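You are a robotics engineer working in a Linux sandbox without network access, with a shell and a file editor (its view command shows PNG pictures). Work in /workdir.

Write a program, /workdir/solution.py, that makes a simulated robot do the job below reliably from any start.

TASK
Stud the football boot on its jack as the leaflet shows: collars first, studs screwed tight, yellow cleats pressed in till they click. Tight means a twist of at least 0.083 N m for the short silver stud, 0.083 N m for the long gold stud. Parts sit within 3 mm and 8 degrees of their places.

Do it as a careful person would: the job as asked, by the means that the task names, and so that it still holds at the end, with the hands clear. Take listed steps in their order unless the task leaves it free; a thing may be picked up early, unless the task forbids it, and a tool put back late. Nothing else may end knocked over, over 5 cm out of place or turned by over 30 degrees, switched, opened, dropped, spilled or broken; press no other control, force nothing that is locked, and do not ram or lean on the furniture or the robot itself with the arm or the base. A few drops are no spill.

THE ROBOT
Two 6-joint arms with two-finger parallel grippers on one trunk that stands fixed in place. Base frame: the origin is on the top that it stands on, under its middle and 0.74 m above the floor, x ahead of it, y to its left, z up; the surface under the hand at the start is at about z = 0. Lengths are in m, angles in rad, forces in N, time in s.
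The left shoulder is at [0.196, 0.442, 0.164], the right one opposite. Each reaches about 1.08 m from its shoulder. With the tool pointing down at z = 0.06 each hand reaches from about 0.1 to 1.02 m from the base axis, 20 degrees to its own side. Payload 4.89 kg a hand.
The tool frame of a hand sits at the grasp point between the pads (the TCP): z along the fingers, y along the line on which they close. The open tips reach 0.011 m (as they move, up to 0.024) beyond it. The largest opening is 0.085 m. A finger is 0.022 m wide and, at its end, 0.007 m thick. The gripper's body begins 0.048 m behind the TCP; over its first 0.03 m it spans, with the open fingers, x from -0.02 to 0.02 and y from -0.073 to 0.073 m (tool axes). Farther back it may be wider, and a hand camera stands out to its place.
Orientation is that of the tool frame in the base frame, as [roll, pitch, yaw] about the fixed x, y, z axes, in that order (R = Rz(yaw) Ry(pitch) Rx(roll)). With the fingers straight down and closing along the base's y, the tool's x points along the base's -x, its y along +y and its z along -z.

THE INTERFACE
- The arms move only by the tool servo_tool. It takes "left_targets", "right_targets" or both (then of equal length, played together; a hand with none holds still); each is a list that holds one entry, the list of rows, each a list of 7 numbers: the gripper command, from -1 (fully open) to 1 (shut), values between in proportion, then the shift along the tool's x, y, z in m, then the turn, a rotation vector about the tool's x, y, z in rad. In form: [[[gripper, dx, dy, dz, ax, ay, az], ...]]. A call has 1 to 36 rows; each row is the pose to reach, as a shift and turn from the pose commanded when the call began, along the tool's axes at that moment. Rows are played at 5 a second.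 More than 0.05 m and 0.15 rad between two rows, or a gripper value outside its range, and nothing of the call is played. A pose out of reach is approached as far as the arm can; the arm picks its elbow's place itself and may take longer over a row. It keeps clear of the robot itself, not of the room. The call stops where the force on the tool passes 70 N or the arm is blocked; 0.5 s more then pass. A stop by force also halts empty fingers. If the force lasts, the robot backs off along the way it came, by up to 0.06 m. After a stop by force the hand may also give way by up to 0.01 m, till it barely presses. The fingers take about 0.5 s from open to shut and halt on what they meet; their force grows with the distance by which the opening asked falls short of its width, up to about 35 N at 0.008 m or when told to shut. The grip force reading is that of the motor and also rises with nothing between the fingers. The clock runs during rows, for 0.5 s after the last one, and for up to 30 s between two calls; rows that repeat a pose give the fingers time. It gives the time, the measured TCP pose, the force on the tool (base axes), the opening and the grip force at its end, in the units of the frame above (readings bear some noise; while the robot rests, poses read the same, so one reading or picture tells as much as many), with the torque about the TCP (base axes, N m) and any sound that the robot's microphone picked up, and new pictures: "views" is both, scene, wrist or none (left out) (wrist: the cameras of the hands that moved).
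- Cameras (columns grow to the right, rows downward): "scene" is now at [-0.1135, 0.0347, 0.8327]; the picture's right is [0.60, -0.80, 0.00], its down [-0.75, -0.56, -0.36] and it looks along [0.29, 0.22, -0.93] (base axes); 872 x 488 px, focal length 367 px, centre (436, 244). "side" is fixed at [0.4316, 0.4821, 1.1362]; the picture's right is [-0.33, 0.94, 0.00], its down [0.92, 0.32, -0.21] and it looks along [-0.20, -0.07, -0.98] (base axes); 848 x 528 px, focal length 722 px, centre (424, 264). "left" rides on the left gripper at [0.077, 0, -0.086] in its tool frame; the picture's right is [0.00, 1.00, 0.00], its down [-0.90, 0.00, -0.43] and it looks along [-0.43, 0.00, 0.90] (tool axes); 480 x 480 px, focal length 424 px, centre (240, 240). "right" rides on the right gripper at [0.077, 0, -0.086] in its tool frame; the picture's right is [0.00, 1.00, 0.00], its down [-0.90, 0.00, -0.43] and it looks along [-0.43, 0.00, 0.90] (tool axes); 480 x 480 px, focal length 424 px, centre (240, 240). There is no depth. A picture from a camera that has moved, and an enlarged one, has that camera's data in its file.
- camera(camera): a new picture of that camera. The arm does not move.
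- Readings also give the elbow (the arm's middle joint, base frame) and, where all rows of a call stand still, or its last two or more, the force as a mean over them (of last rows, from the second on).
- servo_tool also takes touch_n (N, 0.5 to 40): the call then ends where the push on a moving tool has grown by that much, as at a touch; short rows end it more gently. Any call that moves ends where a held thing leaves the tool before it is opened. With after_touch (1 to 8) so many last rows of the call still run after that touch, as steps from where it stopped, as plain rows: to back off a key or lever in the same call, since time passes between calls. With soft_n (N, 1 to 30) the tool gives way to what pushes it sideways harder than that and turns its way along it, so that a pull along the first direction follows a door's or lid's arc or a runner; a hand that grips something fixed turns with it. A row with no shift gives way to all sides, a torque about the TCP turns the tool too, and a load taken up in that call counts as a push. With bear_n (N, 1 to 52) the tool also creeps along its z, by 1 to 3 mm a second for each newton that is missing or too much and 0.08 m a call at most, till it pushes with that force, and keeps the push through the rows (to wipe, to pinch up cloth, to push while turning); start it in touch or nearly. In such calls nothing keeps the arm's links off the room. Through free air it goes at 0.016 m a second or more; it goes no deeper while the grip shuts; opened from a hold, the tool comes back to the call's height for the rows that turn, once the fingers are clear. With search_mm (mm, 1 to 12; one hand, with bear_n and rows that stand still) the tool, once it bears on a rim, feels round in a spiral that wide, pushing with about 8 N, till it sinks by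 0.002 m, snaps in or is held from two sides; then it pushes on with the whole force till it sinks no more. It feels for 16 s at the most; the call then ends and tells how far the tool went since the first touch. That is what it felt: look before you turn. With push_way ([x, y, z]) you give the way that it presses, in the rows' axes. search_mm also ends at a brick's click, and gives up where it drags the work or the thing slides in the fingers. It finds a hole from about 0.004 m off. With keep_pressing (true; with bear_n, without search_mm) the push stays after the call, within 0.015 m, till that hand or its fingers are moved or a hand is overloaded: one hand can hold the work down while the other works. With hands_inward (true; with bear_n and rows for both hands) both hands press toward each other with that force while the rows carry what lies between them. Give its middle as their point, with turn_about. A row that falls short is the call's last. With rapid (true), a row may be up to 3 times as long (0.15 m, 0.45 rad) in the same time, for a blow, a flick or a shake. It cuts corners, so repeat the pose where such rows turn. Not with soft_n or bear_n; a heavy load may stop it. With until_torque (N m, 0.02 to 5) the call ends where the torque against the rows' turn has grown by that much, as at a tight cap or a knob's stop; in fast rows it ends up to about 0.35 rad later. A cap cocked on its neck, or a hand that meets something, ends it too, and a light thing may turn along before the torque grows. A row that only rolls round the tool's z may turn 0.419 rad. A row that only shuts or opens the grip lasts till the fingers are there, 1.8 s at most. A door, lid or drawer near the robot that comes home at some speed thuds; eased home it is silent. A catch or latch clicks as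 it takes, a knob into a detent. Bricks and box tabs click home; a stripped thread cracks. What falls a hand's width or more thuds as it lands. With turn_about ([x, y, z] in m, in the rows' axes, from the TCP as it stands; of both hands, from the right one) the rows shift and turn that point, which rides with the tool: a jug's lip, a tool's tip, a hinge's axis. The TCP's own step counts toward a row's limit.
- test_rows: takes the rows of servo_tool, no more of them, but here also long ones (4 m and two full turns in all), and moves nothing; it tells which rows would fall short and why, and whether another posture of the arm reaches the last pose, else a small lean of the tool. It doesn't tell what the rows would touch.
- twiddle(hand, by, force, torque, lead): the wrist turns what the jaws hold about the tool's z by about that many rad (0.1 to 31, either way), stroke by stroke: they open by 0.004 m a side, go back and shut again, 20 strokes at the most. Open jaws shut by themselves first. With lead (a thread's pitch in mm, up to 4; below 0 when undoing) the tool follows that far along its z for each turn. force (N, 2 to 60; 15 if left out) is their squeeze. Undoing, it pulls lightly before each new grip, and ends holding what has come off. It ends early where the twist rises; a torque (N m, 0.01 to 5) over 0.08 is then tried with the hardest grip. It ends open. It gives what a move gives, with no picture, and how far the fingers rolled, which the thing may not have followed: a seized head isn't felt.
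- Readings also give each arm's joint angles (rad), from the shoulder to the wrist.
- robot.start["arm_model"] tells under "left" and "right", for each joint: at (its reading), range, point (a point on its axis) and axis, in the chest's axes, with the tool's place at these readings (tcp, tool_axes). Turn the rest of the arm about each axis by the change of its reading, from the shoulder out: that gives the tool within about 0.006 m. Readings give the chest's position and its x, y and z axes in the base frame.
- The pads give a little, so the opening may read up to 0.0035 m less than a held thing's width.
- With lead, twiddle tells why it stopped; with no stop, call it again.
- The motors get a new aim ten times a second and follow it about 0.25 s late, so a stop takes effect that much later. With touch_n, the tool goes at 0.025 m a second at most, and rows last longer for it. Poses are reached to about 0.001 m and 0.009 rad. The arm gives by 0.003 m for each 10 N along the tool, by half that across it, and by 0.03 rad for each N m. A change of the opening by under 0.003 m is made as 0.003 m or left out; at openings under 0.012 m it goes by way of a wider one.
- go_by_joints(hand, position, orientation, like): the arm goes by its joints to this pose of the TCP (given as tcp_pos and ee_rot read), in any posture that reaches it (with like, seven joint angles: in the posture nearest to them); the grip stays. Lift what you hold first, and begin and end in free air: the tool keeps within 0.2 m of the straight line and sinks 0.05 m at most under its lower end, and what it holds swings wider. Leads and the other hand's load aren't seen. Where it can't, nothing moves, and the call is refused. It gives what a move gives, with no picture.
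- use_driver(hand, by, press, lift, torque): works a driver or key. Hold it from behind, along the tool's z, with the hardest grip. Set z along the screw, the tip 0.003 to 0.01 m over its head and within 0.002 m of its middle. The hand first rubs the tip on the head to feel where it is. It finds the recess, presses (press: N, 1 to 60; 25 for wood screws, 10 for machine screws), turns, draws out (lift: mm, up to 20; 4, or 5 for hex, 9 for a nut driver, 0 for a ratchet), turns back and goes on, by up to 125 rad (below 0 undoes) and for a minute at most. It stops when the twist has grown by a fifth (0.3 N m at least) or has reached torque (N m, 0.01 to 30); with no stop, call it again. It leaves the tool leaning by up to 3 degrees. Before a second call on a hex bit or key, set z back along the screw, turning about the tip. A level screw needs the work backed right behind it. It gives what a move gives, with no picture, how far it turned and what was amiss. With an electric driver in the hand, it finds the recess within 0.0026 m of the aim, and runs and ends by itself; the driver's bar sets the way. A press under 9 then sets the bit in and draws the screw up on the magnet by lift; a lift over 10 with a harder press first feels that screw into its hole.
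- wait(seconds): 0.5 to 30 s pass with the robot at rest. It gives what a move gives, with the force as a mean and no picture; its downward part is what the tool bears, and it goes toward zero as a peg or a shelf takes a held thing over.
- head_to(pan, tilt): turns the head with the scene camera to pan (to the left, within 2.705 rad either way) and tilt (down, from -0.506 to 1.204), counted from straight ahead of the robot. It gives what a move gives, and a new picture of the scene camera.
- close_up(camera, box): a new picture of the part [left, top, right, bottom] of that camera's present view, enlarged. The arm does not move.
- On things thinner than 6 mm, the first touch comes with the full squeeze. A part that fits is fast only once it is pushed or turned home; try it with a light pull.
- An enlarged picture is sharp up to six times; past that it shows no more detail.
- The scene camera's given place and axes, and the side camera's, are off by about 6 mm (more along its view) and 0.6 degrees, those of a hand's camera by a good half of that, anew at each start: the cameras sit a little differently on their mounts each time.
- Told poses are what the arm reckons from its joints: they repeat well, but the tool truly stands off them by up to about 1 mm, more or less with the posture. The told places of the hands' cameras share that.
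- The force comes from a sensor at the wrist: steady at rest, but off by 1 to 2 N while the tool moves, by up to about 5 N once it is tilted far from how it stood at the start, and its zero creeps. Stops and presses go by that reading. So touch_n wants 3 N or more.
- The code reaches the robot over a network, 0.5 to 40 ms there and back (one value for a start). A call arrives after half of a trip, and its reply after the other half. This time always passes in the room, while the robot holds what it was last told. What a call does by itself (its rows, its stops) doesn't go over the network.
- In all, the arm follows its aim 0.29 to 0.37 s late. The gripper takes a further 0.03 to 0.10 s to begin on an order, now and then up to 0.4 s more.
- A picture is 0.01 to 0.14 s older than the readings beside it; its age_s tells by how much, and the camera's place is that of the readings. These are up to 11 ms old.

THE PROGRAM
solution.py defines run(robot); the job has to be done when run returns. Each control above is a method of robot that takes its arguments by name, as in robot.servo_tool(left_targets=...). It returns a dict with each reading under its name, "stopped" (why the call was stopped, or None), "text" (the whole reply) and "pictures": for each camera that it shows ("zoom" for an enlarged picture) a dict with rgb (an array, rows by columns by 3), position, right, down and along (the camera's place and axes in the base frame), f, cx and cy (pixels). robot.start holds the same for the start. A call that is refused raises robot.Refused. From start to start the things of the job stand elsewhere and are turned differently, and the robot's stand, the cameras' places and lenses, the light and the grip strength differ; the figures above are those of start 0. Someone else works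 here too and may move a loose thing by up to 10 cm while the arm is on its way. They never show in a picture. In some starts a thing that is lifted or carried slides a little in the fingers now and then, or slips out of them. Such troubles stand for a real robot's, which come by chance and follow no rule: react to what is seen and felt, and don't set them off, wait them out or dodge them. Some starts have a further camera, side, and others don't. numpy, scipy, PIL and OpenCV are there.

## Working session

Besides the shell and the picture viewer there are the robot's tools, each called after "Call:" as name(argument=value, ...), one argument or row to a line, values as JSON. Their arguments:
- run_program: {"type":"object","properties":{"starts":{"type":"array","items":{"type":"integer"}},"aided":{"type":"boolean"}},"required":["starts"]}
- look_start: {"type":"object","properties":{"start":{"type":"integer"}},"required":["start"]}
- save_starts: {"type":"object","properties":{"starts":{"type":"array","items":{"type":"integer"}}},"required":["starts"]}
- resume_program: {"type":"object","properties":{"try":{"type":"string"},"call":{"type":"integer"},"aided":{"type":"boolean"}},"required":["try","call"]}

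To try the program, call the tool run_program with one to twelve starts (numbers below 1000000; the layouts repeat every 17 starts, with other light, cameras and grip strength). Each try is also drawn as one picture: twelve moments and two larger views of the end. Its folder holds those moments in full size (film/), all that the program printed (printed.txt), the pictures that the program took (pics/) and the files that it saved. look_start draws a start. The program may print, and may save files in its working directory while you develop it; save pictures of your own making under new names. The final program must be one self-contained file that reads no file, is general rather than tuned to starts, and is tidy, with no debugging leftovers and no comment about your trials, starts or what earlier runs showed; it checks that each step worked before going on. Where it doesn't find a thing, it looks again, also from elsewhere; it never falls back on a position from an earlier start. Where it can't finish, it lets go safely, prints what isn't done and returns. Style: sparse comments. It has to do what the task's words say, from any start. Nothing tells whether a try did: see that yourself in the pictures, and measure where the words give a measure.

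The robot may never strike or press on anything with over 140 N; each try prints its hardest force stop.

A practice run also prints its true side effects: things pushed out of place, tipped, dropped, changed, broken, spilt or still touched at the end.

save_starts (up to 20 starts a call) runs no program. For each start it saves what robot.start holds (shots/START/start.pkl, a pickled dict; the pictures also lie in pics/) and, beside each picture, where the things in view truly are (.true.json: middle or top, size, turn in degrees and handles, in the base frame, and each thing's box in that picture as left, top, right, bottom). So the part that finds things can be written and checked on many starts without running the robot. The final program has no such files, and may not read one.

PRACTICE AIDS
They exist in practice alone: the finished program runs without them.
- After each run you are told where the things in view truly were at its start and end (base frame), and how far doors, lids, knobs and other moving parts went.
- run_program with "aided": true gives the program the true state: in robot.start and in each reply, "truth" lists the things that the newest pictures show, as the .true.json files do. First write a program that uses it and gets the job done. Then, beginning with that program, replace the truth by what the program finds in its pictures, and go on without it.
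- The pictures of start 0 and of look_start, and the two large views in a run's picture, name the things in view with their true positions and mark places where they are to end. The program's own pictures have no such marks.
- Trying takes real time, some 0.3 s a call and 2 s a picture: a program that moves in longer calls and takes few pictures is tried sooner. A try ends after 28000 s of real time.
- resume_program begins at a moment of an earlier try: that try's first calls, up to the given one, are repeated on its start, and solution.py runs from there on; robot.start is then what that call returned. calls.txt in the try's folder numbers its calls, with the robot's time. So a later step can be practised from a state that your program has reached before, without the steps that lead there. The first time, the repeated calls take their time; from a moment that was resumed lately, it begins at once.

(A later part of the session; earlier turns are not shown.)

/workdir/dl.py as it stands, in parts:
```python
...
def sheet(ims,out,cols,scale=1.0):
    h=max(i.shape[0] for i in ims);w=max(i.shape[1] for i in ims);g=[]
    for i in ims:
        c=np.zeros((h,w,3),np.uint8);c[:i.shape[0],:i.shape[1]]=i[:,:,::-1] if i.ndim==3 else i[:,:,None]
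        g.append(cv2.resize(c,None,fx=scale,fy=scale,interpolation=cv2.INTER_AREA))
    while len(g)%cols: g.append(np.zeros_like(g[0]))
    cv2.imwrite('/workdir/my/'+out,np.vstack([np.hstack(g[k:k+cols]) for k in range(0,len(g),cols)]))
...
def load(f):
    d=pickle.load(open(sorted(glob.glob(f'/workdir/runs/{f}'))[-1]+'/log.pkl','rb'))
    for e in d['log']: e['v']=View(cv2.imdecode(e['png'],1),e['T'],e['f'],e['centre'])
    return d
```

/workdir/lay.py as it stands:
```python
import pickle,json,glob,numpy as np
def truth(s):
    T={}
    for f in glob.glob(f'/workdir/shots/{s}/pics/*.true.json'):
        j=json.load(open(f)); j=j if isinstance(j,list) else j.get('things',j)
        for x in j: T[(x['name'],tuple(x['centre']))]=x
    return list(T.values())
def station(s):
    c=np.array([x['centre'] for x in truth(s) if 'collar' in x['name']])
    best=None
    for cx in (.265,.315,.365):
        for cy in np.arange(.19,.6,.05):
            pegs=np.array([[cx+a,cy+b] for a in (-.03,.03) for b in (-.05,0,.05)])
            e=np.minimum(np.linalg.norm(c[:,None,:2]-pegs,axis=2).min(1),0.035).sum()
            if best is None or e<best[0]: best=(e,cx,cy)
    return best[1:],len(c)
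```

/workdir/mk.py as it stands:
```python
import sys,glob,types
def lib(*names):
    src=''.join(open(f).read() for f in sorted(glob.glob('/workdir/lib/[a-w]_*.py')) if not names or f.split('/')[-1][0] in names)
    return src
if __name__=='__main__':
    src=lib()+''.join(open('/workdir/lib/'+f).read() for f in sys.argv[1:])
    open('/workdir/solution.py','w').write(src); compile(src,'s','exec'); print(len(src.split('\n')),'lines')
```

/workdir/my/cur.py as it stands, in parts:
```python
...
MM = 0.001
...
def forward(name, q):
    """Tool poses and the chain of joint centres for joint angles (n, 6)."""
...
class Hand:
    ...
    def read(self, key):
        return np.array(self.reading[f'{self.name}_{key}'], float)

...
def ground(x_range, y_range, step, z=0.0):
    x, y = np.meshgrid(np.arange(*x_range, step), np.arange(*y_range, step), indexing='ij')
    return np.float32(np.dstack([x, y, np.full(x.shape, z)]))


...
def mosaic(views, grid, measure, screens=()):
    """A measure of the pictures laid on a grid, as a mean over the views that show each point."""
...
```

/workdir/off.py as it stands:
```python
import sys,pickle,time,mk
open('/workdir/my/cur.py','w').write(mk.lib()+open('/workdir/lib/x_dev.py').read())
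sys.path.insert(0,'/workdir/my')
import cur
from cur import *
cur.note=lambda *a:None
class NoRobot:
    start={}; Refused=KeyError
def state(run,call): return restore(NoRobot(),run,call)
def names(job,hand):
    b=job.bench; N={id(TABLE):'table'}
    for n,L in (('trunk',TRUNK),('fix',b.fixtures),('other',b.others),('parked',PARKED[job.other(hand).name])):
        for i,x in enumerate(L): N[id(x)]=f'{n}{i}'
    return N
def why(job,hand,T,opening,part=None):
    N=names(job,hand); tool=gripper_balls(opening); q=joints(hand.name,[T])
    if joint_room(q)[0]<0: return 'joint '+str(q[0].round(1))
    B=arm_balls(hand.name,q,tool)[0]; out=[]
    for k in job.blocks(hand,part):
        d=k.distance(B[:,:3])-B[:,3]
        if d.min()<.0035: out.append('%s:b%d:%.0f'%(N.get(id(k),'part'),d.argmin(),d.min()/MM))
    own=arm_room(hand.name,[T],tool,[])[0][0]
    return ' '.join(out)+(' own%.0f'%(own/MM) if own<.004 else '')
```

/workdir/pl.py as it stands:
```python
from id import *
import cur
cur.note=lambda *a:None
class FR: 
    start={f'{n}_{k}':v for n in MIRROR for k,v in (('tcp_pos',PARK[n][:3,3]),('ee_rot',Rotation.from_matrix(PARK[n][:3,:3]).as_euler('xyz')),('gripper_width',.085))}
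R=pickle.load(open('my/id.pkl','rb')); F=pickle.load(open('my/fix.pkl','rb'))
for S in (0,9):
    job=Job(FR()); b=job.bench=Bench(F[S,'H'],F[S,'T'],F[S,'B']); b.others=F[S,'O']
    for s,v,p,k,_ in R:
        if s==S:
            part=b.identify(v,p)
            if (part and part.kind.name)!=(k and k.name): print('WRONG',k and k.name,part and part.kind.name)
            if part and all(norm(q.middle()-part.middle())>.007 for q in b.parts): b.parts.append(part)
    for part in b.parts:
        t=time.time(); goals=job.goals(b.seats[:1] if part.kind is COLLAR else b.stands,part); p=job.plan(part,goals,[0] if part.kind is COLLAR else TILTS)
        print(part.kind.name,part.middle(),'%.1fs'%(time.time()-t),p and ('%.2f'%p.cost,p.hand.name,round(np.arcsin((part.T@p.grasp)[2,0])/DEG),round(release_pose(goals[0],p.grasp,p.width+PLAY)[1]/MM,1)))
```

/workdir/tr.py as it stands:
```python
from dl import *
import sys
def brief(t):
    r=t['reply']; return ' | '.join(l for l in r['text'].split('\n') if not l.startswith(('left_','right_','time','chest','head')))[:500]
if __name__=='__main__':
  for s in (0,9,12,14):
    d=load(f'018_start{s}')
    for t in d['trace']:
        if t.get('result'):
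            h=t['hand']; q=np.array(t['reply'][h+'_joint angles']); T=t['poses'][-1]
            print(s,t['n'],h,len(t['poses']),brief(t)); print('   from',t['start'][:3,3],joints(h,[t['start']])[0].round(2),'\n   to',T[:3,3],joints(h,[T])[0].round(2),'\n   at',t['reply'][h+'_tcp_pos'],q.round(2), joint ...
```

```bash
cd /workdir && sed -n 55,75p runs/021_start7/notes.txt; ls runs/021_start7 | head -40; cat > an2.py <<'E'
from tr import *
import sys
d=load(sys.argv[1]); a,b=int(sys.argv[2]),int(sys.argv[3])
for t in d['trace']:
    if a<=t['n']<=b:
        r=t['reply']; h=t.get('hand')
        if h:
            T=t['poses'][-1]
            print(t['n'],h,len(t['poses']),'to',(T[:3,3]/MM).round(),'z',T[:3,2].round(2),'at',(np.array(r[h+'_tcp_pos'])/MM).round(),'q',np.array(r[h+'_joint angles']).round(2),'F',np.array(r[h+'_ft_force']).round(),'w',r[h+'_gripper_width'],str(t['result'])[:40], '|', ' | '.join(l for l in r['text'].split('\n') if not l.startswith(('left','right_','right j','time','chest','head','stops','hardest')))[:200])
        else: print(t['n'],t['name'],t['args'] if t['name']!='servo_tool' else '')
E
python3 an2.py 021_start7 470 492
```

```text
182 found short s [494.2,-302.8,6.5] lean 90.61 False
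182 STATE  t 317.30
182 --- short silver stud [494.2,-302.8,6.5] direct 0
184 recheck short s 0.70 [-0.2,-0.3,-0.] 0.57
188 pick right cost 4.45 tilt 60.44 w 15.00 14.80 [2.4,1.1,0.5]
191 hold 0.82 [0.1,0.,0.1] [-0.1,-0.7,-0.8] 14.80
191 seat 0.95 [0.5,-0.1,0.1]
192 TROUBLE stopped in row 4 (right hand): the held thing left the tool; the commanded pose is now the
192 STATE  t 336.70
309 STATE  t 527.10
419 STATE  t 709.20
490 found short s [302.2,-476.1,6.5] lean 90.77 False
490 STATE  t 802.70
490 --- yellow cleat [300.8,-113.1,4.2] relay 0
493 recheck yellow  0.88 [0.3,0.1,0.] 0.66
497 pick right cost 4.28 tilt 29.41 w 20.00 19.60 [0.9,0.6,1.]
501 put lift 0.00 [0.1,-0.6,0.3] [1.1,0.8,0.3] tilt 30.09 [405.5,-172.6,20.3]
503 STATE  t 827.80
505 found yellow  [407.2,-175.9,20.2] lean 90.19 False
505 STATE  t 829.60
505 --- yellow cleat [407.2,-175.9,20.2] direct 0
calls.txt
film
film.png
log.pkl
notes.txt
pics
printed.txt
solution.py
state_107.pkl
state_123.pkl
state_139.pkl
state_151.pkl
state_153.pkl
state_168.pkl
state_180.pkl
state_182.pkl
state_192.pkl
state_309.pkl
state_419.pkl
state_490.pkl
state_503.pkl
state_505.pkl
state_520.pkl
state_532.pkl
state_534.pkl
state_551.pkl
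state_564.pkl
state_566.pkl
state_581.pkl
state_582.pkl
state_583.pkl
state_584.pkl
state_585.pkl
state_586.pkl
state_587.pkl
state_588.pkl
state_589.pkl
state_590.pkl
state_591.pkl
state_592.pkl
470 left 4 to [456. 100. 485.] z [-0.12  0.   -0.99] at [456. 100. 485.] q [0.39 0.13 0.   1.04 1.06 1.52 0.39] F [-1.  1.  0.] w 0.0848 None | 
471 camera {'camera': 'left'}
472 left 10 to [456. 420. 485.] z [-0.12  0.   -0.99] at [456. 420. 485.] q [-0.32 -0.14  0.    1.31  1.06  1.61 -0.32] F [-0.  1.  0.] w 0.0848 None | 
473 left 2 to [456. 420. 485.] z [-0.12  0.   -0.99] at [456. 420. 485.] q [-0.32 -0.14  0.    1.31  1.06  1.61 -0.32] F [-0.  1.  0.] w 0.0848 None | 
474 camera {'camera': 'left'}
475 left 3 to [396. 420. 485.] z [-0.12  0.   -0.99] at [396. 420. 485.] q [-0.38 -0.28  0.    1.42  1.03  1.62 -0.37] F [-0.  1.  1.] w 0.0848 None | 
476 camera {'camera': 'left'}
477 left 4 to [456. 360. 485.] z [-0.12  0.   -0.99] at [456. 360. 484.] q [-0.18 -0.12  0.    1.3   1.05  1.59 -0.18] F [-1.  2.  2.] w 0.0848 None | 
478 camera {'camera': 'left'}
479 left 10 to [360. 700. 520.] z [ 0.  0. -1.] at [360. 701. 520.] q [-1.08 -0.14  0.    1.25  1.1   1.57 -0.58] F [-0. -0. -0.] w 0.0848 None | 
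480 right 11 to [ 529. -619.  158.] z [-0.1   0.1  -0.99] at [ 529. -620.  159.] q [-0.68  0.17  0.    1.85  1.88  1.56  0.11] F [ 0. -0. -1.] w 0.0852 None | 
481 close_up {'camera': 'right', 'box': [182.0, 183.0, 297.0, 298.0]}
482 right 2 to [ 562. -600.  158.] z [-0.1   0.1  -0.99] at [ 561. -601.  160.] q [-0.61  0.22  0.    1.79  1.87  1.55  0.17] F [-4. -0.  2.] w 0.0852 None | 
483 close_up {'camera': 'right', 'box': [183.0, 184.0, 298.0, 299.0]}
484 right 14 to [ 558. -671.  156.] z [ 0.3   0.3  -0.91] at [ 560. -613.  160.] q [-0.68  0.2   0.    1.83  1.92  1.44  0.44] F [-4. -0.  3.] w 0.0852 stopped in row 5 (right hand): the force | stopped in row 5 (right hand): the force on the tool passed its limit at 250 N (the readings are from after the stop); the commanded pose is now the measured one
485 close_up {'camera': 'right', 'box': [97.0, 86.0, 221.0, 209.0]}
486 right 9 to [ 265. -480.  156.] z [-0.3   0.3  -0.91] at [ 264. -479.  157.] q [-0.89 -0.45  0.    2.35  1.47  1.62 -0.09] F [ 1.  0. -1.] w 0.0852 None | 
487 close_up {'camera': 'right', 'box': [181.0, 188.0, 296.0, 302.0]}
488 close_up {'camera': 'right', 'box': [165.0, 160.0, 280.0, 275.0]}
489 right 7 to [ 328. -485.  156.] z [-0.42  0.   -0.91] at [ 328. -485.  156.] q [-0.54 -0.23  0.    2.24  1.62  1.79 -0.49] F [ 0. -0. -2.] w 0.0852 None | 
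490 close_up {'camera': 'right', 'box': [180.0, 185.0, 295.0, 300.0]}
491 right 2 to [ 328. -485.  156.] z [-0.42  0.   -0.91] at [ 328. -485.  156.] q [-0.54 -0.23  0.    2.24  1.62  1.79 -0.49] F [ 0. -1. -2.] w 0.0284 None | 
492 right 13 to [ 303. -143.   67.] z [-0.04  0.5  -0.87] at [ 304. -144.   68.] q [ 0.08 -0.19  0.    2.65  2.45  1.04  1.56] F [1. 0. 0.] w 0.0284 None | 
```

View /workdir/runs/021_start7/film.png

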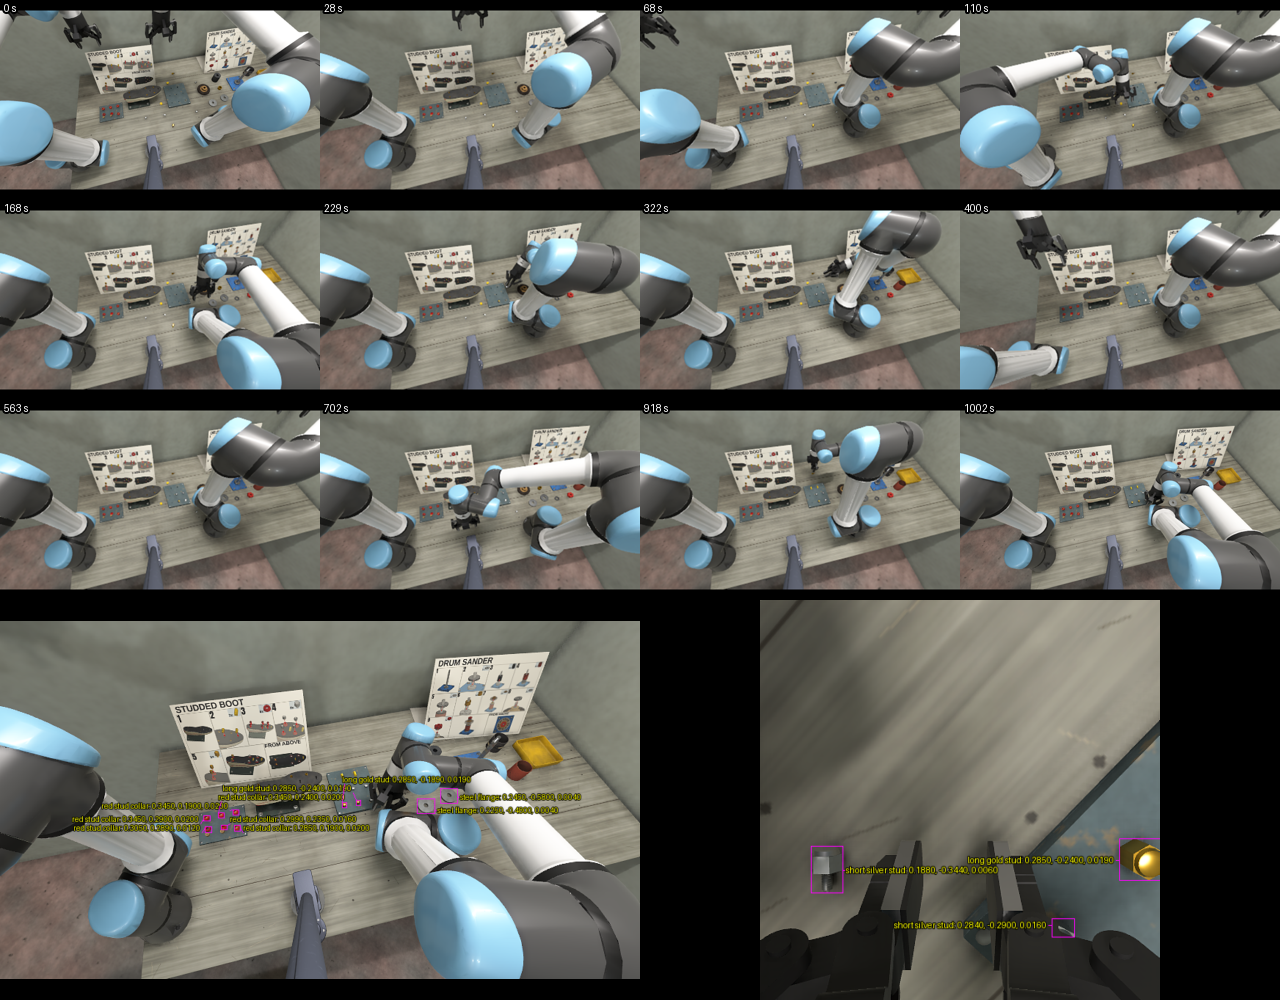

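```bash
cd /workdir && cat > an3.py <<'E'
from off import *
import json,glob
for run,call in (('021_start7',107),('021_start7',419),('021_start7',490),('021_start0',107)):
    job=state(run,call)
    print(run,call,'holder',job.bench.holder[:3,3])
    for b in job.bench.others: print('  ',(b.low/MM).round(),(b.high/MM).round())
E
python3 an3.py; ls shots | head -30; python3 - <<'E'
import json,glob
for f in glob.glob('/workdir/shots/7/**/*.true.json',recursive=True):
    d=json.load(open(f)); 
    d=d if isinstance(d,list) else d.get('things',d)
    for x in d:
        if 'stud' not in x['name'] and 'cleat' not in x['name']: print(f.split('/')[-1],x)
E
python3 an2.py 021_start0 280 286;python3 an2.py 021_start0 321 336; grep -n "" runs/021_start0/notes.txt | sed -n 85,150p
```

```text
021_start7 107 holder [ 0.3436 -0.2394  0.    ]
   [ 448. -126.   -3.] [673. 320. 268.]
   [  673. -1500.     0.] [ 973. 1500. 1500.]
   [ 304. -495.   -5.] [ 391. -415.   40.]
   [ 493. -536.   -5.] [ 536. -511.   65.]
021_start7 419 holder [ 0.3436 -0.2394  0.    ]
   [ 447. -128.   -3.] [677. 320. 270.]
   [  677. -1500.     0.] [ 977. 1500. 1500.]
   [ 310. -511.   -5.] [ 378. -413.   42.]
   [ 520. -545.   -5.] [ 542. -527.   56.]
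021_start7 490 holder [ 0.3436 -0.2394  0.    ]
   [ 451. -126.   -3.] [673. 320. 268.]
   [  673. -1500.     0.] [ 973. 1500. 1500.]
   [ 293. -513.   -5.] [ 402. -405.   44.]
0
1
10
11
12
13
14
15
16
2
3
4
5
6
7
8
9
000_side.true.json {'name': 'leaflet', 'centre': [0.564, 0.096, 0.133], 'size': [0.42, 0.193, 0.265], 'yaw': -93.0, 'tilt': 0, 'foot_top_z': [0.0, 0.265], 'box': [43, 142, 357, 456]}
000_scene.true.json {'name': 'leaflet', 'centre': [0.564, 0.096, 0.133], 'size': [0.42, 0.193, 0.265], 'yaw': -93.0, 'tilt': 0, 'foot_top_z': [0.0, 0.265], 'box': [231, 93, 425, 228]}
000_right.true.json {'name': 'leaflet', 'centre': [0.564, 0.096, 0.133], 'size': [0.42, 0.193, 0.265], 'yaw': -93.0, 'tilt': 0, 'foot_top_z': [0.0, 0.265], 'box': [259, 121, 480, 407]}
000_left.true.json {'name': 'leaflet', 'centre': [0.564, 0.096, 0.133], 'size': [0.42, 0.193, 0.265], 'yaw': -93.0, 'tilt': 0, 'foot_top_z': [0.0, 0.265], 'box': [0, 52, 389, 353]}
280 close_up {'camera': 'left', 'box': [186.0, 179.0, 300.0, 292.0]}
281 close_up {'camera': 'left', 'box': [103.0, 180.0, 217.0, 293.0]}
282 left 12 to [360. 700. 520.] z [ 0.  0. -1.] at [360. 700. 520.] q [-1.09 -0.15  0.    1.25  1.1   1.57 -0.59] F [ 1. -0. -0.] w 0.085 None | 
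283 right 12 to [ 372. -481.  156.] z [-0.3   0.3  -0.91] at [ 385. -506.  180.] q [-0.66 -0.13  0.    2.07  1.55  1.59  0.09] F [ 3. -3.  5.] w 0.0854 stopped in row 12 (right hand): the forc | stopped in row 12 (right hand): the force on the tool passed its limit at 90 N (the readings are from after the stop); the commanded pose is now the measured one
284 right 3 to [ 380. -552.  156.] z [-0.3   0.3  -0.91] at [ 380. -553.  156.] q [-0.8  -0.05  0.    2.07  1.58  1.57 -0.  ] F [-0.  0.  1.] w 0.085 None | 
285 close_up {'camera': 'right', 'box': [180.0, 180.0, 290.0, 290.0]}
286 close_up {'camera': 'right', 'box': [147.0, 153.0, 258.0, 264.0]}
321 right 5 to [473. -52.  28.] z [ 0.18 -0.21 -0.96] at [473. -52.  28.] q [ 0.61  0.44  0.    1.98  2.44  1.85 -1.7 ] F [0. 0. 0.] w 0.0148 None | 
322 right 4 to [473. -52.  40.] z [ 0.18 -0.21 -0.96] at [473. -52.  39.] q [ 0.61  0.42  0.    1.97  2.42  1.85 -1.7 ] F [ 0. -0. -1.] w 0.0148 None | 
323 right 6 to [ 406. -101.   99.] z [ 0.06 -0.25 -0.97] at [ 407. -101.   99.] q [ 0.58  0.18  0.    2.05  2.13  1.82 -1.16] F [ 0.  0. -1.] w 0.0148 None | 
324 right 4 to [ 409. -112.   56.] z [ 0.06 -0.25 -0.97] at [ 409. -112.   56.] q [ 0.56  0.25  0.    2.11  2.27  1.82 -1.19] F [ 0.  0. -0.] w 0.0148 None | 
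325 right 5 to [ 409. -112.   44.] z [ 0.06 -0.25 -0.97] at [ 409. -112.   43.] q [ 0.56  0.27  0.    2.12  2.31  1.82 -1.19] F [ 0. -0. -0.] w 0.0148 stopped in row 5 (right hand): the force | stopped in row 5 (right hand): the force on the tool changed by as much as was asked; the commanded pose now lies on the row's line, as far along as the tool got
326 right 3 to [ 409. -112.   43.] z [ 0.06 -0.25 -0.97] at [ 409. -112.   43.] q [ 0.56  0.27  0.    2.12  2.31  1.82 -1.19] F [ 0. -0. -0.] w 0.023 None | 
327 right 4 to [ 406. -101.   87.] z [ 0.06 -0.25 -0.97] at [ 407. -101.   87.] q [ 0.58  0.2   0.    2.06  2.17  1.82 -1.16] F [ 0. -0. -0.] w 0.023 None | 
328 right 4 to [408. -73. 172.] z [-0.   -0.42 -0.91] at [408. -74. 172.] q [ 0.68  0.23  0.    1.76  1.7   1.91 -0.85] F [ 0. -1. -1.] w 0.023 None | 
329 close_up {'camera': 'right', 'box': [182.0, 182.0, 293.0, 293.0]}
330 right 27 to [ 420. -167.   56.] z [-0.17  0.89 -0.41] at [ 412. -161.   97.] q [-0.21  0.18  0.    2.3   1.74  0.65  0.65] F [-2. -1.  1.] w 0.023 None | 
331 servo_tool 
332 close_up {'camera': 'right', 'box': [164.0, 184.0, 302.0, 321.0]}
333 right 2 to [ 419. -166.   57.] z [-0.16  0.89 -0.42] at [ 421. -166.   58.] q [-0.24  0.29  0.    2.36  1.91  0.6   0.73] F [-1. -0.  1.] w 0.023 None | the right forearm leant on something, up to 37 N
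334 right 2 to [ 415. -142.   45.] z [-0.16  0.89 -0.42] at [ 419. -161.   56.] q [-0.23  0.29  0.    2.37  1.94  0.59  0.75] F [-1. -0.  1.] w 0.023 stopped in row 2 (right hand): the arm w | the right forearm leant on something, up to 45 N | stopped in row 2 (right hand): the arm was blocked; the commanded pose is now the measured one
335 right 19 to [ 360. -700.  520.] z [ 0. -0. -1.] at [ 360. -700.  520.] q [-1.08 -0.14  0.    1.25  1.1   1.57 -0.58] F [ 0. -0.  0.] w 0.023 None | the right forearm leant on something, up to 13 N
336 left 2 to [360. 700. 520.] z [ 0.  0. -1.] at [360. 700. 520.] q [-1.09 -0.15  0.    1.25  1.1   1.57 -0.59] F [0. 0. 0.] w 0.0226 None | 
85:329 STATE  t 537.20
86:329 --- short silver stud [407.9,-105.,22.5] direct 0
87:332 recheck short s 0.65 [0.3,0.7,0.] 0.62
88:334 TROUBLE stopped in row 2 (right hand): the arm was blocked; the commanded pose is now the measured
89:334 STATE  t 549.30
90:334 --- short silver stud [408.1,-104.3,22.5] direct 0
91:338 recheck short s 0.63 [-0.3,-0.6,0.] 0.42
92:342 pick left cost 5.08 tilt 55.41 w 15.00 14.80 [0.1,-0.9,2.1]
93:345 hold 0.73 [0.1,-0.3,0.1] [-15.9,0.4,-24.2] 14.80
94:345 seat 0.95 [0.3,0.2,-0.3]
95:347 probe [0.,0.,0.] [-0.1,0.,0.1] [-0.4,0.3,0.2]
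96:348 put lift 7.15 [-0.6,0.2,-1.] [0.3,-1.5,-0.1] tilt -35.08 [284.,-89.3,15.7]
97:351 recheck short s 0.74 [-0.1,0.,-0.] 30.06
98:351 STATE  t 581.00
99:351 --- short silver stud [135.5,-2.1,6.5] relay 0
100:353 recheck short s 0.63 [0.1,0.9,-0.] 0.89
101:357 pick left cost 3.05 tilt -4.37 w 15.00 14.80 [0.8,-0.5,0.6]
102:362 put lift 0.59 [0.4,0.,-0.6] [0.1,-0.1,0.5] tilt -5.04 [193.9,110.9,6.7]
103:364 STATE  t 608.40
104:366 found short s [194.7,110.3,6.5] lean 90.36 False
105:366 STATE  t 610.60
106:366 --- short silver stud [194.7,110.3,6.5] direct 0
107:369 recheck short s 0.73 [0.,1.,0.] 0.47
108:373 pick left cost 4.49 tilt 60.45 w 15.00 14.80 [-0.1,-1.5,1.8]
109:376 hold 0.72 [-0.2,-0.1,-0.2] [0.4,-1.6,0.2] 14.80
110:376 seat 0.96 [0.2,0.3,-0.]
111:378 probe [0.,0.,0.] [0.7,0.,-0.1] [-0.5,0.2,0.4]
112:379 put lift 6.49 [-0.3,0.5,0.1] [0.9,-0.1,-1.5] tilt -28.53 [283.9,10.8,16.]
113:382 recheck short s 0.73 [-0.7,-0.,-0.] 2.01
114:382 STATE  t 639.50
115:382 --- yellow cleat [417.4,98.1,4.2] relay 0
116:385 recheck yellow  0.89 [-0.2,-0.2,0.] 0.70
117:389 pick left cost 5.33 tilt 29.32 w 20.00 19.50 [0.2,-1.1,2.5]
118:393 put lift 0.00 [-0.4,-0.3,0.2] [1.,-1.4,-0.8] tilt 29.96 [320.,-58.9,20.3]
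119:395 STATE  t 668.50
120:397 found yellow  [321.1,-62.4,20.2] lean 90.51 False
121:397 STATE  t 670.80
122:397 --- yellow cleat [321.1,-62.4,20.2] direct 0
123:399 recheck yellow  0.82 [0.4,0.2,0.] 0.21
124:403 pick left cost 5.39 tilt 65.63 w 20.00 19.10 [-0.6,-1.5,3.5]
125:406 hold 0.68 [-0.2,0.1,-0.1] [0.2,-2.4,0.5] 19.10
126:406 seat 0.93 [0.6,-0.2,-0.2]
127:408 probe [0.,0.,0.] [0.1,0.2,0.] [-0.6,-0.2,-0.]
128:409 put lift 3.55 [-0.6,-0.1,-0.5] [0.5,-0.1,0.4] tilt -22.57 [404.3,-64.9,15.8]
129:412 recheck yellow  0.88 [-0.3,1.3,-0.] 6.29
130:412 STATE  t 699.90
131:412 --- short silver stud [193.2,-105.2,6.5] relay 0
132:415 recheck short s 0.61 [-0.2,0.6,-0.] 1.37
133:419 pick left cost 2.63 tilt -1.17 w 15.00 14.80 [0.3,-0.2,0.]
134:423 put lift 0.00 [-0.4,-0.4,0.1] [-0.1,0.2,0.7] tilt -0.03 [143.3,-104.2,6.6]
135:425 STATE  t 724.20
136:427 found short s [142.9,-105.3,6.5] lean 91.37 False
137:427 STATE  t 726.50
138:427 --- short silver stud [142.9,-105.3,6.5] direct 0
139:429 recheck short s 0.72 [0.4,0.1,0.] 1.31
140:433 pick left cost 4.52 tilt 60.15 w 15.00 14.80 [-0.8,-2.3,4.4]
141:436 hold 0.74 [0.2,-0.1,0.2] [0.9,-0.2,0.8] 14.80
142:436 seat 0.96 [0.4,-0.3,-0.4]
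143:438 probe [0.,0.,0.] [-0.7,2.3,8.1] [0.,0.,0.]
144:441 probe [-0.,-1.3,0.] [-0.1,0.4,0.3] [0.4,0.7,0.3]
145:442 put lift 6.47 [0.3,-0.6,-0.2] [0.2,-0.3,0.6] tilt -29.75 [344.2,-39.9,15.6]
146:445 recheck short s 0.80 [0.1,0.,-0.] 1.27
147:445 STATE  t 757.20
148:445 --- red collar [343.8,489.6,19.5] direct 0
149:448 recheck red col 0.92 [0.8,-0.9,0.] 2.65
150:452 pick left cost 3.20 tilt -1.07 w 19.60 17.20 [0.3,-0.5,0.5]Traceback (most recent call last):
  File "/workdir/an3.py", line 4, in <module>
    job=state(run,call)
  File "/workdir/off.py", line 9, in state
    def state(run,call): return restore(NoRobot(),run,call)
                                ~~~~~~~^^^^^^^^^^^^^^^^^^^^
  File "/workdir/my/cur.py", line 1669, in restore
    u = Uk(open('/workdir/runs/%s/state_%d.pkl' % (run, call), 'rb')); u.robot = Spy(robot); CALLS[0] = call
           ~~~~^^^^^^^^^^^^^^^^^^^^^^^^^^^^^^^^^^^^^^^^^^^^^^^^^^^^^
FileNotFoundError: [Errno 2] No such file or directory: '/workdir/runs/021_start0/state_107.pkl'
```

```bash
cd /workdir && ls runs/021_start0 | head -20; cat > an3.py <<'E'
from off import *
job=state('021_start0',329)
print('holder',job.bench.holder[:3,3])
for b in job.bench.others: print('  ',(b.low/MM).round(),(b.high/MM).round())
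q=np.array([[-0.23,0.29,2.37,1.94,0.59,0.75]])
print(forward('right',q)[1][0]/MM)
q=np.array([[-0.66,-0.13,2.07,1.55,1.59,0.09]])
print(forward('right',q)[1][0]/MM)
E
python3 an3.py; python3 - <<'E'
from dl import *
d=load('021_start0')
ims=[e['v'].rgb for e in d['log'] if e['box'] is None and e['hand']=='right'][:12]
sheet([ims[i] for i in (0,2,9,11)]+[e['v'].rgb for e in d['log'] if e['call'] in (285,286)],'a.png',3,1)
E
```

```text
calls.txt
film
film.png
log.pkl
notes.txt
pics
printed.txt
solution.py
state_100.pkl
state_1066.pkl
state_1125.pkl
state_1133.pkl
state_116.pkl
state_1190.pkl
state_1201.pkl
state_1224.pkl
state_1269.pkl
state_131.pkl
state_1313.pkl
state_144.pkl
holder [ 0.3437 -0.0396  0.    ]
   [ 486. -589.   -3.] [ 685. -310.  268.]
   [479. -20.  -3.] [686. 417. 272.]
   [  686. -1500.     0.] [ 986. 1500. 1500.]
   [ 291. -312.   -5.] [ 401. -199.   47.]
   [ 304. -400.   -5.] [ 352. -358.   29.]
   [ 398. -399.   -5.] [ 448. -352.   70.]
[[  91.0049 -287.5814  164.    ]
 [ 209.3343 -315.2874  571.2536]
 [ 178.3294 -447.706   571.2536]
 [ 355.1189 -489.1001  223.8404]
 [ 385.6679 -358.6288  223.8404]
 [ 458.8687 -375.7683  157.9019]
 [ 442.0928 -286.4989  116.0744]]
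[[ 143.3839 -312.5611  164.    ]
 [  99.8597 -278.7817  585.4138]
 [  16.4758 -386.2206  585.4138]
 [ 305.2851 -610.367   443.9516]
 [ 387.4428 -504.508   443.9516]
 [ 460.5099 -561.2158  405.9328]
 [ 429.3035 -539.4271  313.4589]]
```

View /workdir/my/a.png

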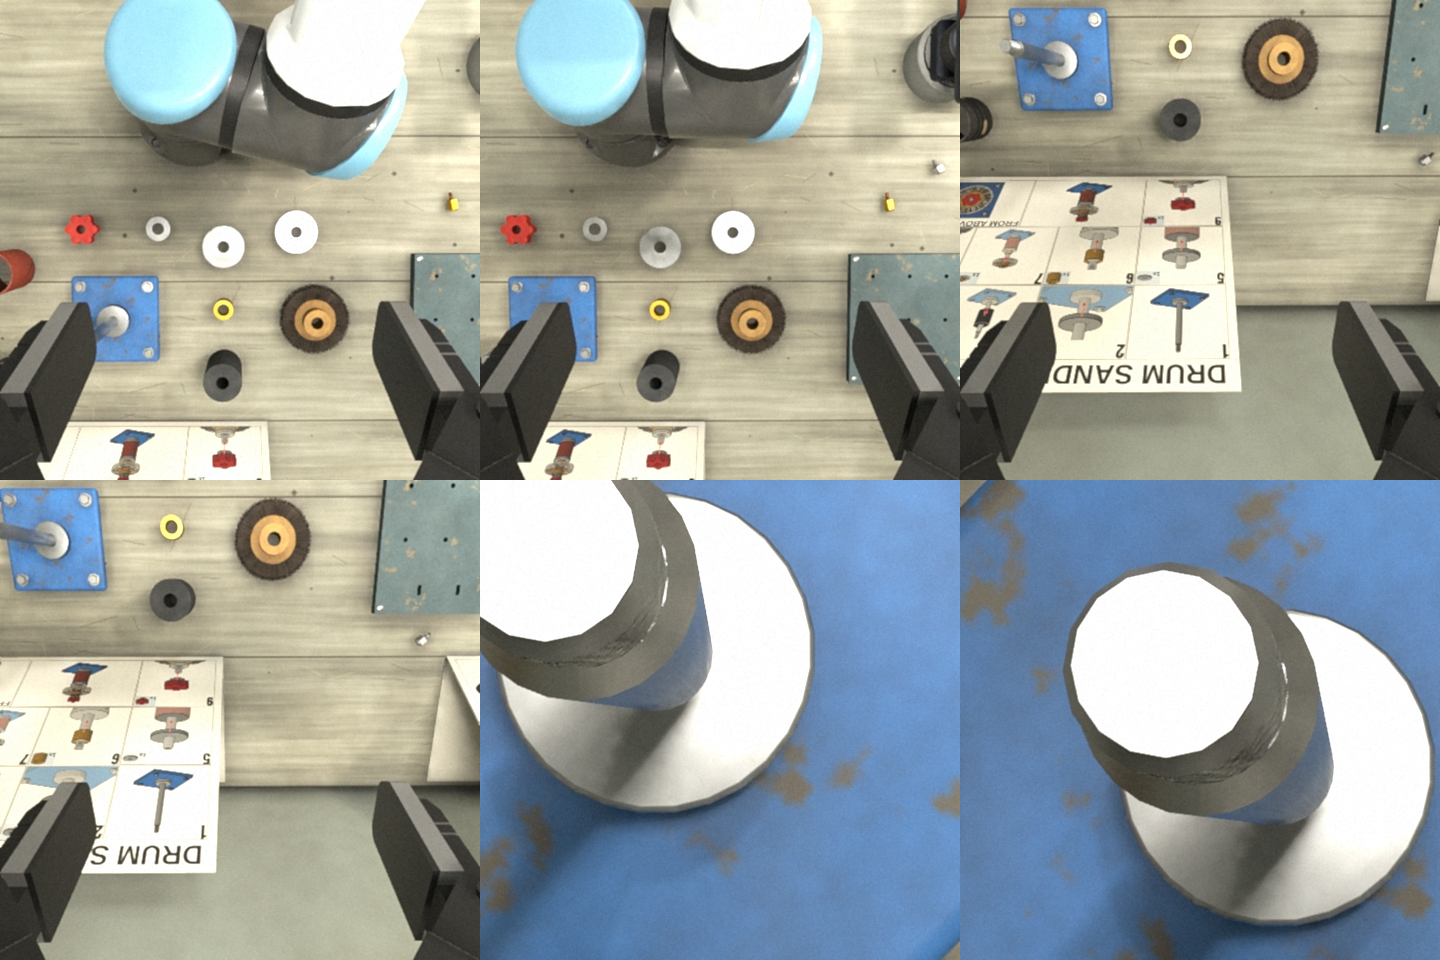

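```bash
cd /workdir && cat pl3.py | head -40; ls runs | tr '\n' ' '; python3 - <<'E'
from dl import *
ims=[]
for s in range(17):
    f=glob.glob(f'/workdir/shots/{s}/**/000_scene.png',recursive=True)[0]
    im=cv2.imread(f)[:,:,::-1].copy(); cv2.putText(im,str(s),(5,45),0,1.6,(255,255,0),3); ims.append(im)
sheet(ims,'a.png',4,.55)
E
```

```text
exec(open('pl.py').read().split('for S in')[0])
import lay
def world(S):
    job=Job(FR()); b=job.bench=Bench(F[S,'H'],F[S,'T'],F[S,'B']); b.others=F[S,'O']
    d=load(f'01[56]_start{S}'); tr={tuple(x['centre']):x for x in d['truth']+lay.truth(S) if x['name'] in NAME}
    for c,x in tr.items():
        k=NAME[x['name']]; c=np.array(c)
        if any(norm(p.middle()-c)<.006 for p in b.parts): continue
        if k is COLLAR:
            pegs=apply(b.tray,np.array(PEGS)*MM); dv=c-pegs[norm(pegs-c,axis=1).argmin()]
            R=turn(np.arctan2(dv[1],dv[0])*Z)@turn(x['tilt']*DEG*Y); b.parts.append(Part(k,k.laid(R,b.below(c))))
        elif x['tilt']<10: seat=min(b.stands,key=lambda s:norm(s.T[:3,3]-c)); b.parts.append(Part(k,seat.T,seat))
        else: b.parts.append(Part(k,k.laid(turn((x['yaw']+90)*DEG*Z)@turn(90*DEG*X),b.below(c))))
    return job,b
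if __name__=='__main__':
  for S in range(17):
    job,b=world(S); out=[]; t=time.time()
    for part in b.parts:
        if part.kind is COLLAR:
            goals=job.goals(b.seats[:1],part); p=job.plan(part,goals)
            out.append(p and '%.1f%s%d'%(p.cost,p.hand.name[0],round(np.arcsin((part.T@p.grasp)[2,0])/DEG)))
    print(S,len(b.parts),b.tray[:2,3].round(2),out,'%.0fs'%(time.time()-t))
002_start4 003_start4 004_start4 005_start4 006_start4 007_start4 008_start4 009_start4 010_start4 011_start12 011_start15 011_start2 011_start5 012_start13 013_start9 014_start0 014_start10 014_start11 015_start0 015_start1 015_start2 015_start3 015_start4 015_start5 015_start6 015_start7 015_start8 016_start10 016_start11 016_start12 016_start13 016_start14 016_start15 016_start16 016_start9 017_start0 017_start1 017_start10 017_start12 017_start14 017_start3 017_start5 017_start9 018_start0 018_start12 018_start14 018_start9 019_start0 019_start14 019_start4 020_start0 020_start14 020_start4 021_start0 021_start10 021_start4 021_start7 
```

View /workdir/my/a.png

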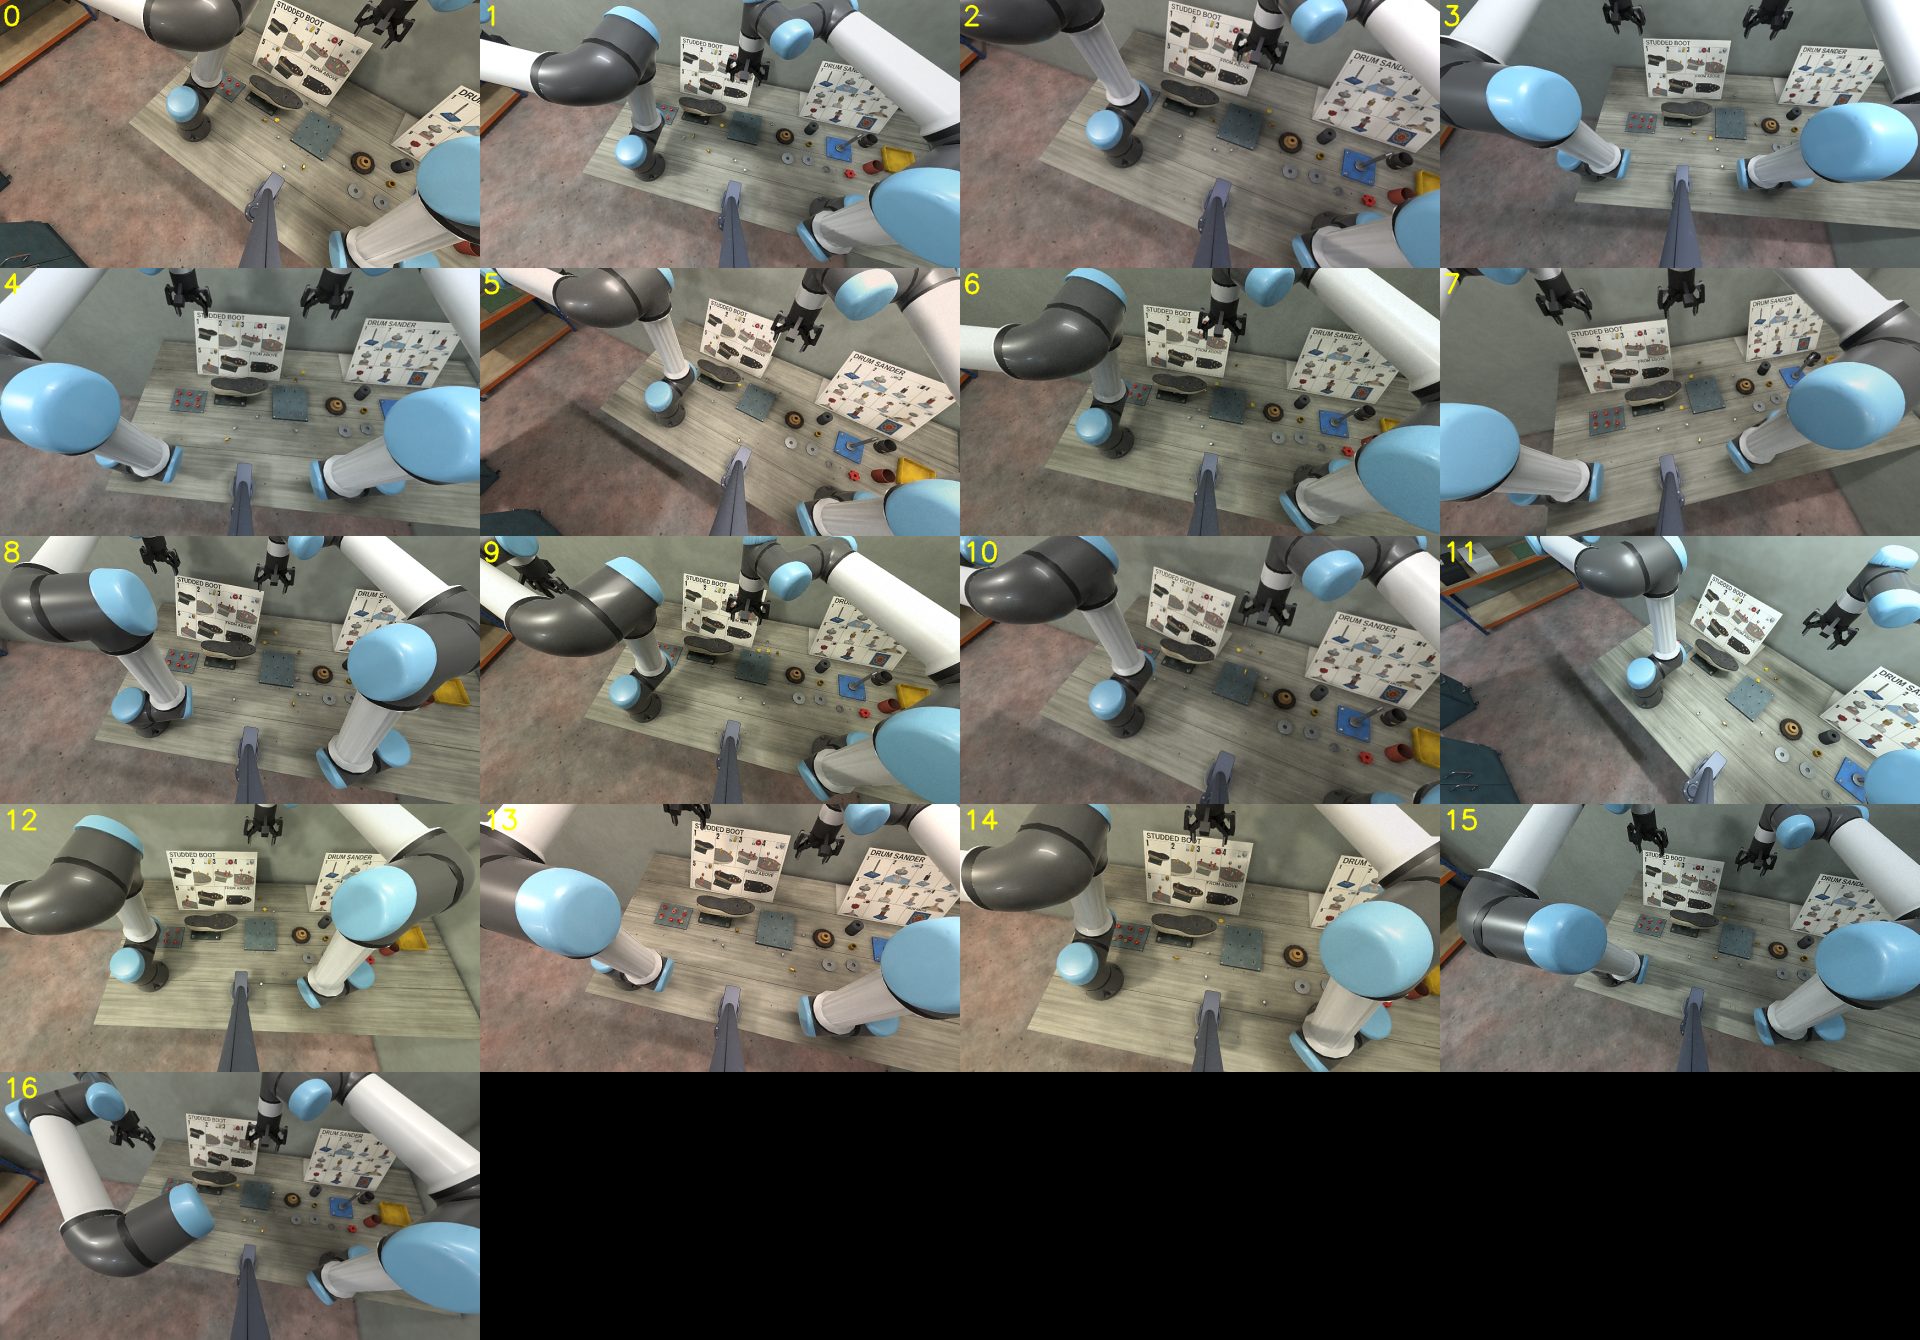

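```bash
cd /workdir && cat > an4.py <<'E'
exec(open('pl.py').read().split('for S in')[0])
for S in range(17):
    d=load(f'01[56]_start{S}'); H=F[S,'H'][:3,3]
    views=[e['v'] for e in d['log'] if e['box'] is None and e['hand']=='right']
    grid=ground((0,.7),(-.9,0),.003,.01)
    m=mosaic(views,grid,lambda rgb:np.float32((rgb[...,2].astype(int)-rgb[...,0]>60)&(rgb[...,2].astype(int)-rgb[...,1]>25))[...,None])[...,0]
    lab,n=ndimage.label(ndimage.binary_opening(m>.5,iterations=2)); blue=None
    if n:
        k=np.bincount(lab.ravel())[1:].argmax()+1; p=grid[lab==k]; blue=((p[:,0].mean()-H[0])/MM).round(),((p[:,1].max()-H[1])/MM).round()
    print(S,'holder',H[:2].round(2),'blue left edge',blue,[( (b.low[0]/MM).round(),((b.high[1]-H[1])/MM).round(),(b.high[2]/MM).round()) for b in F[S,'O'] if b.high[1]<H[1]])
E
python3 an4.py | sed 's/np.float[0-9]*//g'; python3 - <<'E'
from dl import *
d=load('021_start7')
last={}
for e in d['log']:
    for x in e['truth'] or []:
        if 'silver' in x['name'] or 'cleat' in x['name']:
            k=(x['name'][:8],tuple(np.round(x['centre'],2)))
            if k not in last: last[k]=1; print(e['call'],x['name'],x['centre'],x['tilt'])
E
```

```text
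0 holder [ 0.34 -0.04] blue left edge ((-3.0), (-431.0)) [((484.0), (-269.0), (268.0)), ((292.0), (-154.0), (48.0)), ((310.0), (-316.0), (33.0)), ((398.0), (-315.0), (72.0))]
1 holder [0.39 0.01] blue left edge ((-6.0), (-433.0)) [((535.0), (-271.0), (268.0)), ((337.0), (-156.0), (48.0)), ((353.0), (-315.0), (32.0)), ((382.0), (-476.0), (161.0)), ((453.0), (-304.0), (70.0))]
2 holder [0.34 0.01] blue left edge ((-2.0), (-433.0)) [((481.0), (-273.0), (273.0)), ((294.0), (-171.0), (47.0)), ((308.0), (-315.0), (33.0)), ((332.0), (-437.0), (32.0)), ((402.0), (-304.0), (71.0))]
3 holder [ 0.34 -0.24] blue left edge ((-320.0), (-158.0)) [((305.0), (-172.0), (41.0)), ((495.0), (-271.0), (70.0))]
4 holder [ 0.4  -0.19] blue left edge ((-7.0), (-422.0)) [((535.0), (-272.0), (268.0)), ((346.0), (-175.0), (42.0))]
5 holder [0.34 0.06] blue left edge ((1.0), (-431.0)) [((480.0), (-272.0), (273.0)), ((294.0), (-156.0), (47.0)), ((309.0), (-314.0), (35.0)), ((382.0), (-304.0), (72.0))]
6 holder [ 0.34 -0.04] blue left edge ((-4.0), (-433.0)) [((487.0), (-274.0), (269.0)), ((296.0), (-158.0), (41.0)), ((401.0), (-321.0), (67.0))]
7 holder [ 0.34 -0.24] blue left edge None [((302.0), (-174.0), (39.0)), ((494.0), (-271.0), (69.0))]
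8 holder [ 0.39 -0.09] blue left edge ((-2.0), (-432.0)) [((536.0), (-272.0), (268.0)), ((353.0), (-175.0), (45.0)), ((446.0), (-320.0), (68.0))]
9 holder [ 0.4  -0.04] blue left edge ((-6.0), (-430.0)) [((539.0), (-272.0), (268.0)), ((344.0), (-161.0), (45.0)), ((438.0), (-320.0), (67.0))]
10 holder [0.39 0.06] blue left edge ((-48.0), (-465.0)) [((533.0), (-270.0), (268.0)), ((353.0), (-160.0), (43.0)), ((363.0), (-438.0), (29.0)), ((436.0), (-306.0), (69.0))]
11 holder [0.39 0.06] blue left edge ((-1.0), (-433.0)) [((533.0), (-274.0), (268.0)), ((343.0), (-156.0), (46.0)), ((358.0), (-314.0), (33.0)), ((433.0), (-310.0), (71.0))]
12 holder [ 0.29 -0.09] blue left edge ((-18.0), (-432.0)) [((435.0), (-274.0), (269.0)), ((252.0), (-169.0), (46.0)), ((337.0), (-322.0), (70.0))]
13 holder [ 0.39 -0.14] blue left edge ((-40.0), (-448.0)) [((541.0), (-273.0), (268.0)), ((359.0), (-170.0), (48.0)), ((440.0), (-313.0), (70.0))]
14 holder [ 0.29 -0.09] blue left edge ((-21.0), (-432.0)) [((434.0), (-273.0), (268.0)), ((251.0), (-156.0), (48.0)), ((337.0), (-325.0), (71.0))]
15 holder [ 0.4  -0.14] blue left edge ((-33.0), (-433.0)) [((538.0), (-272.0), (268.0)), ((354.0), (-156.0), (44.0)), ((445.0), (-315.0), (72.0))]
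16 holder [0.39 0.01] blue left edge ((3.0), (-433.0)) [((537.0), (-272.0), (268.0)), ((346.0), (-157.0), (43.0)), ((454.0), (-305.0), (69.0))]
5 short silver stud [0.212, -0.116, 0.006] 90
5 short silver stud [0.423, -0.424, 0.006] 90
5 short silver stud [0.188, -0.344, 0.006] 90
5 short silver stud [0.215, 0.014, 0.006] 90
5 yellow cleat [0.467, -0.204, 0.004] 91
5 yellow cleat [0.302, -0.113, 0.004] 91
133 short silver stud [0.357, -0.312, 0.072] 1
139 short silver stud [0.345, -0.29, 0.016] 0
153 short silver stud [0.365, -0.219, 0.022] 90
162 short silver stud [0.36, -0.223, 0.074] 0
168 short silver stud [0.345, -0.24, 0.016] 0
182 short silver stud [0.495, -0.304, 0.006] 90
191 short silver stud [0.284, -0.267, 0.074] 1
194 short silver stud [0.284, -0.29, 0.016] 0
505 yellow cleat [0.408, -0.176, 0.02] 91
514 yellow cleat [0.405, -0.234, 0.075] 1
520 yellow cleat [0.405, -0.215, 0.019] 0
534 yellow cleat [0.408, -0.304, 0.02] 91
545 yellow cleat [0.404, -0.284, 0.074] 1
551 yellow cleat [0.405, -0.264, 0.019] 0
```

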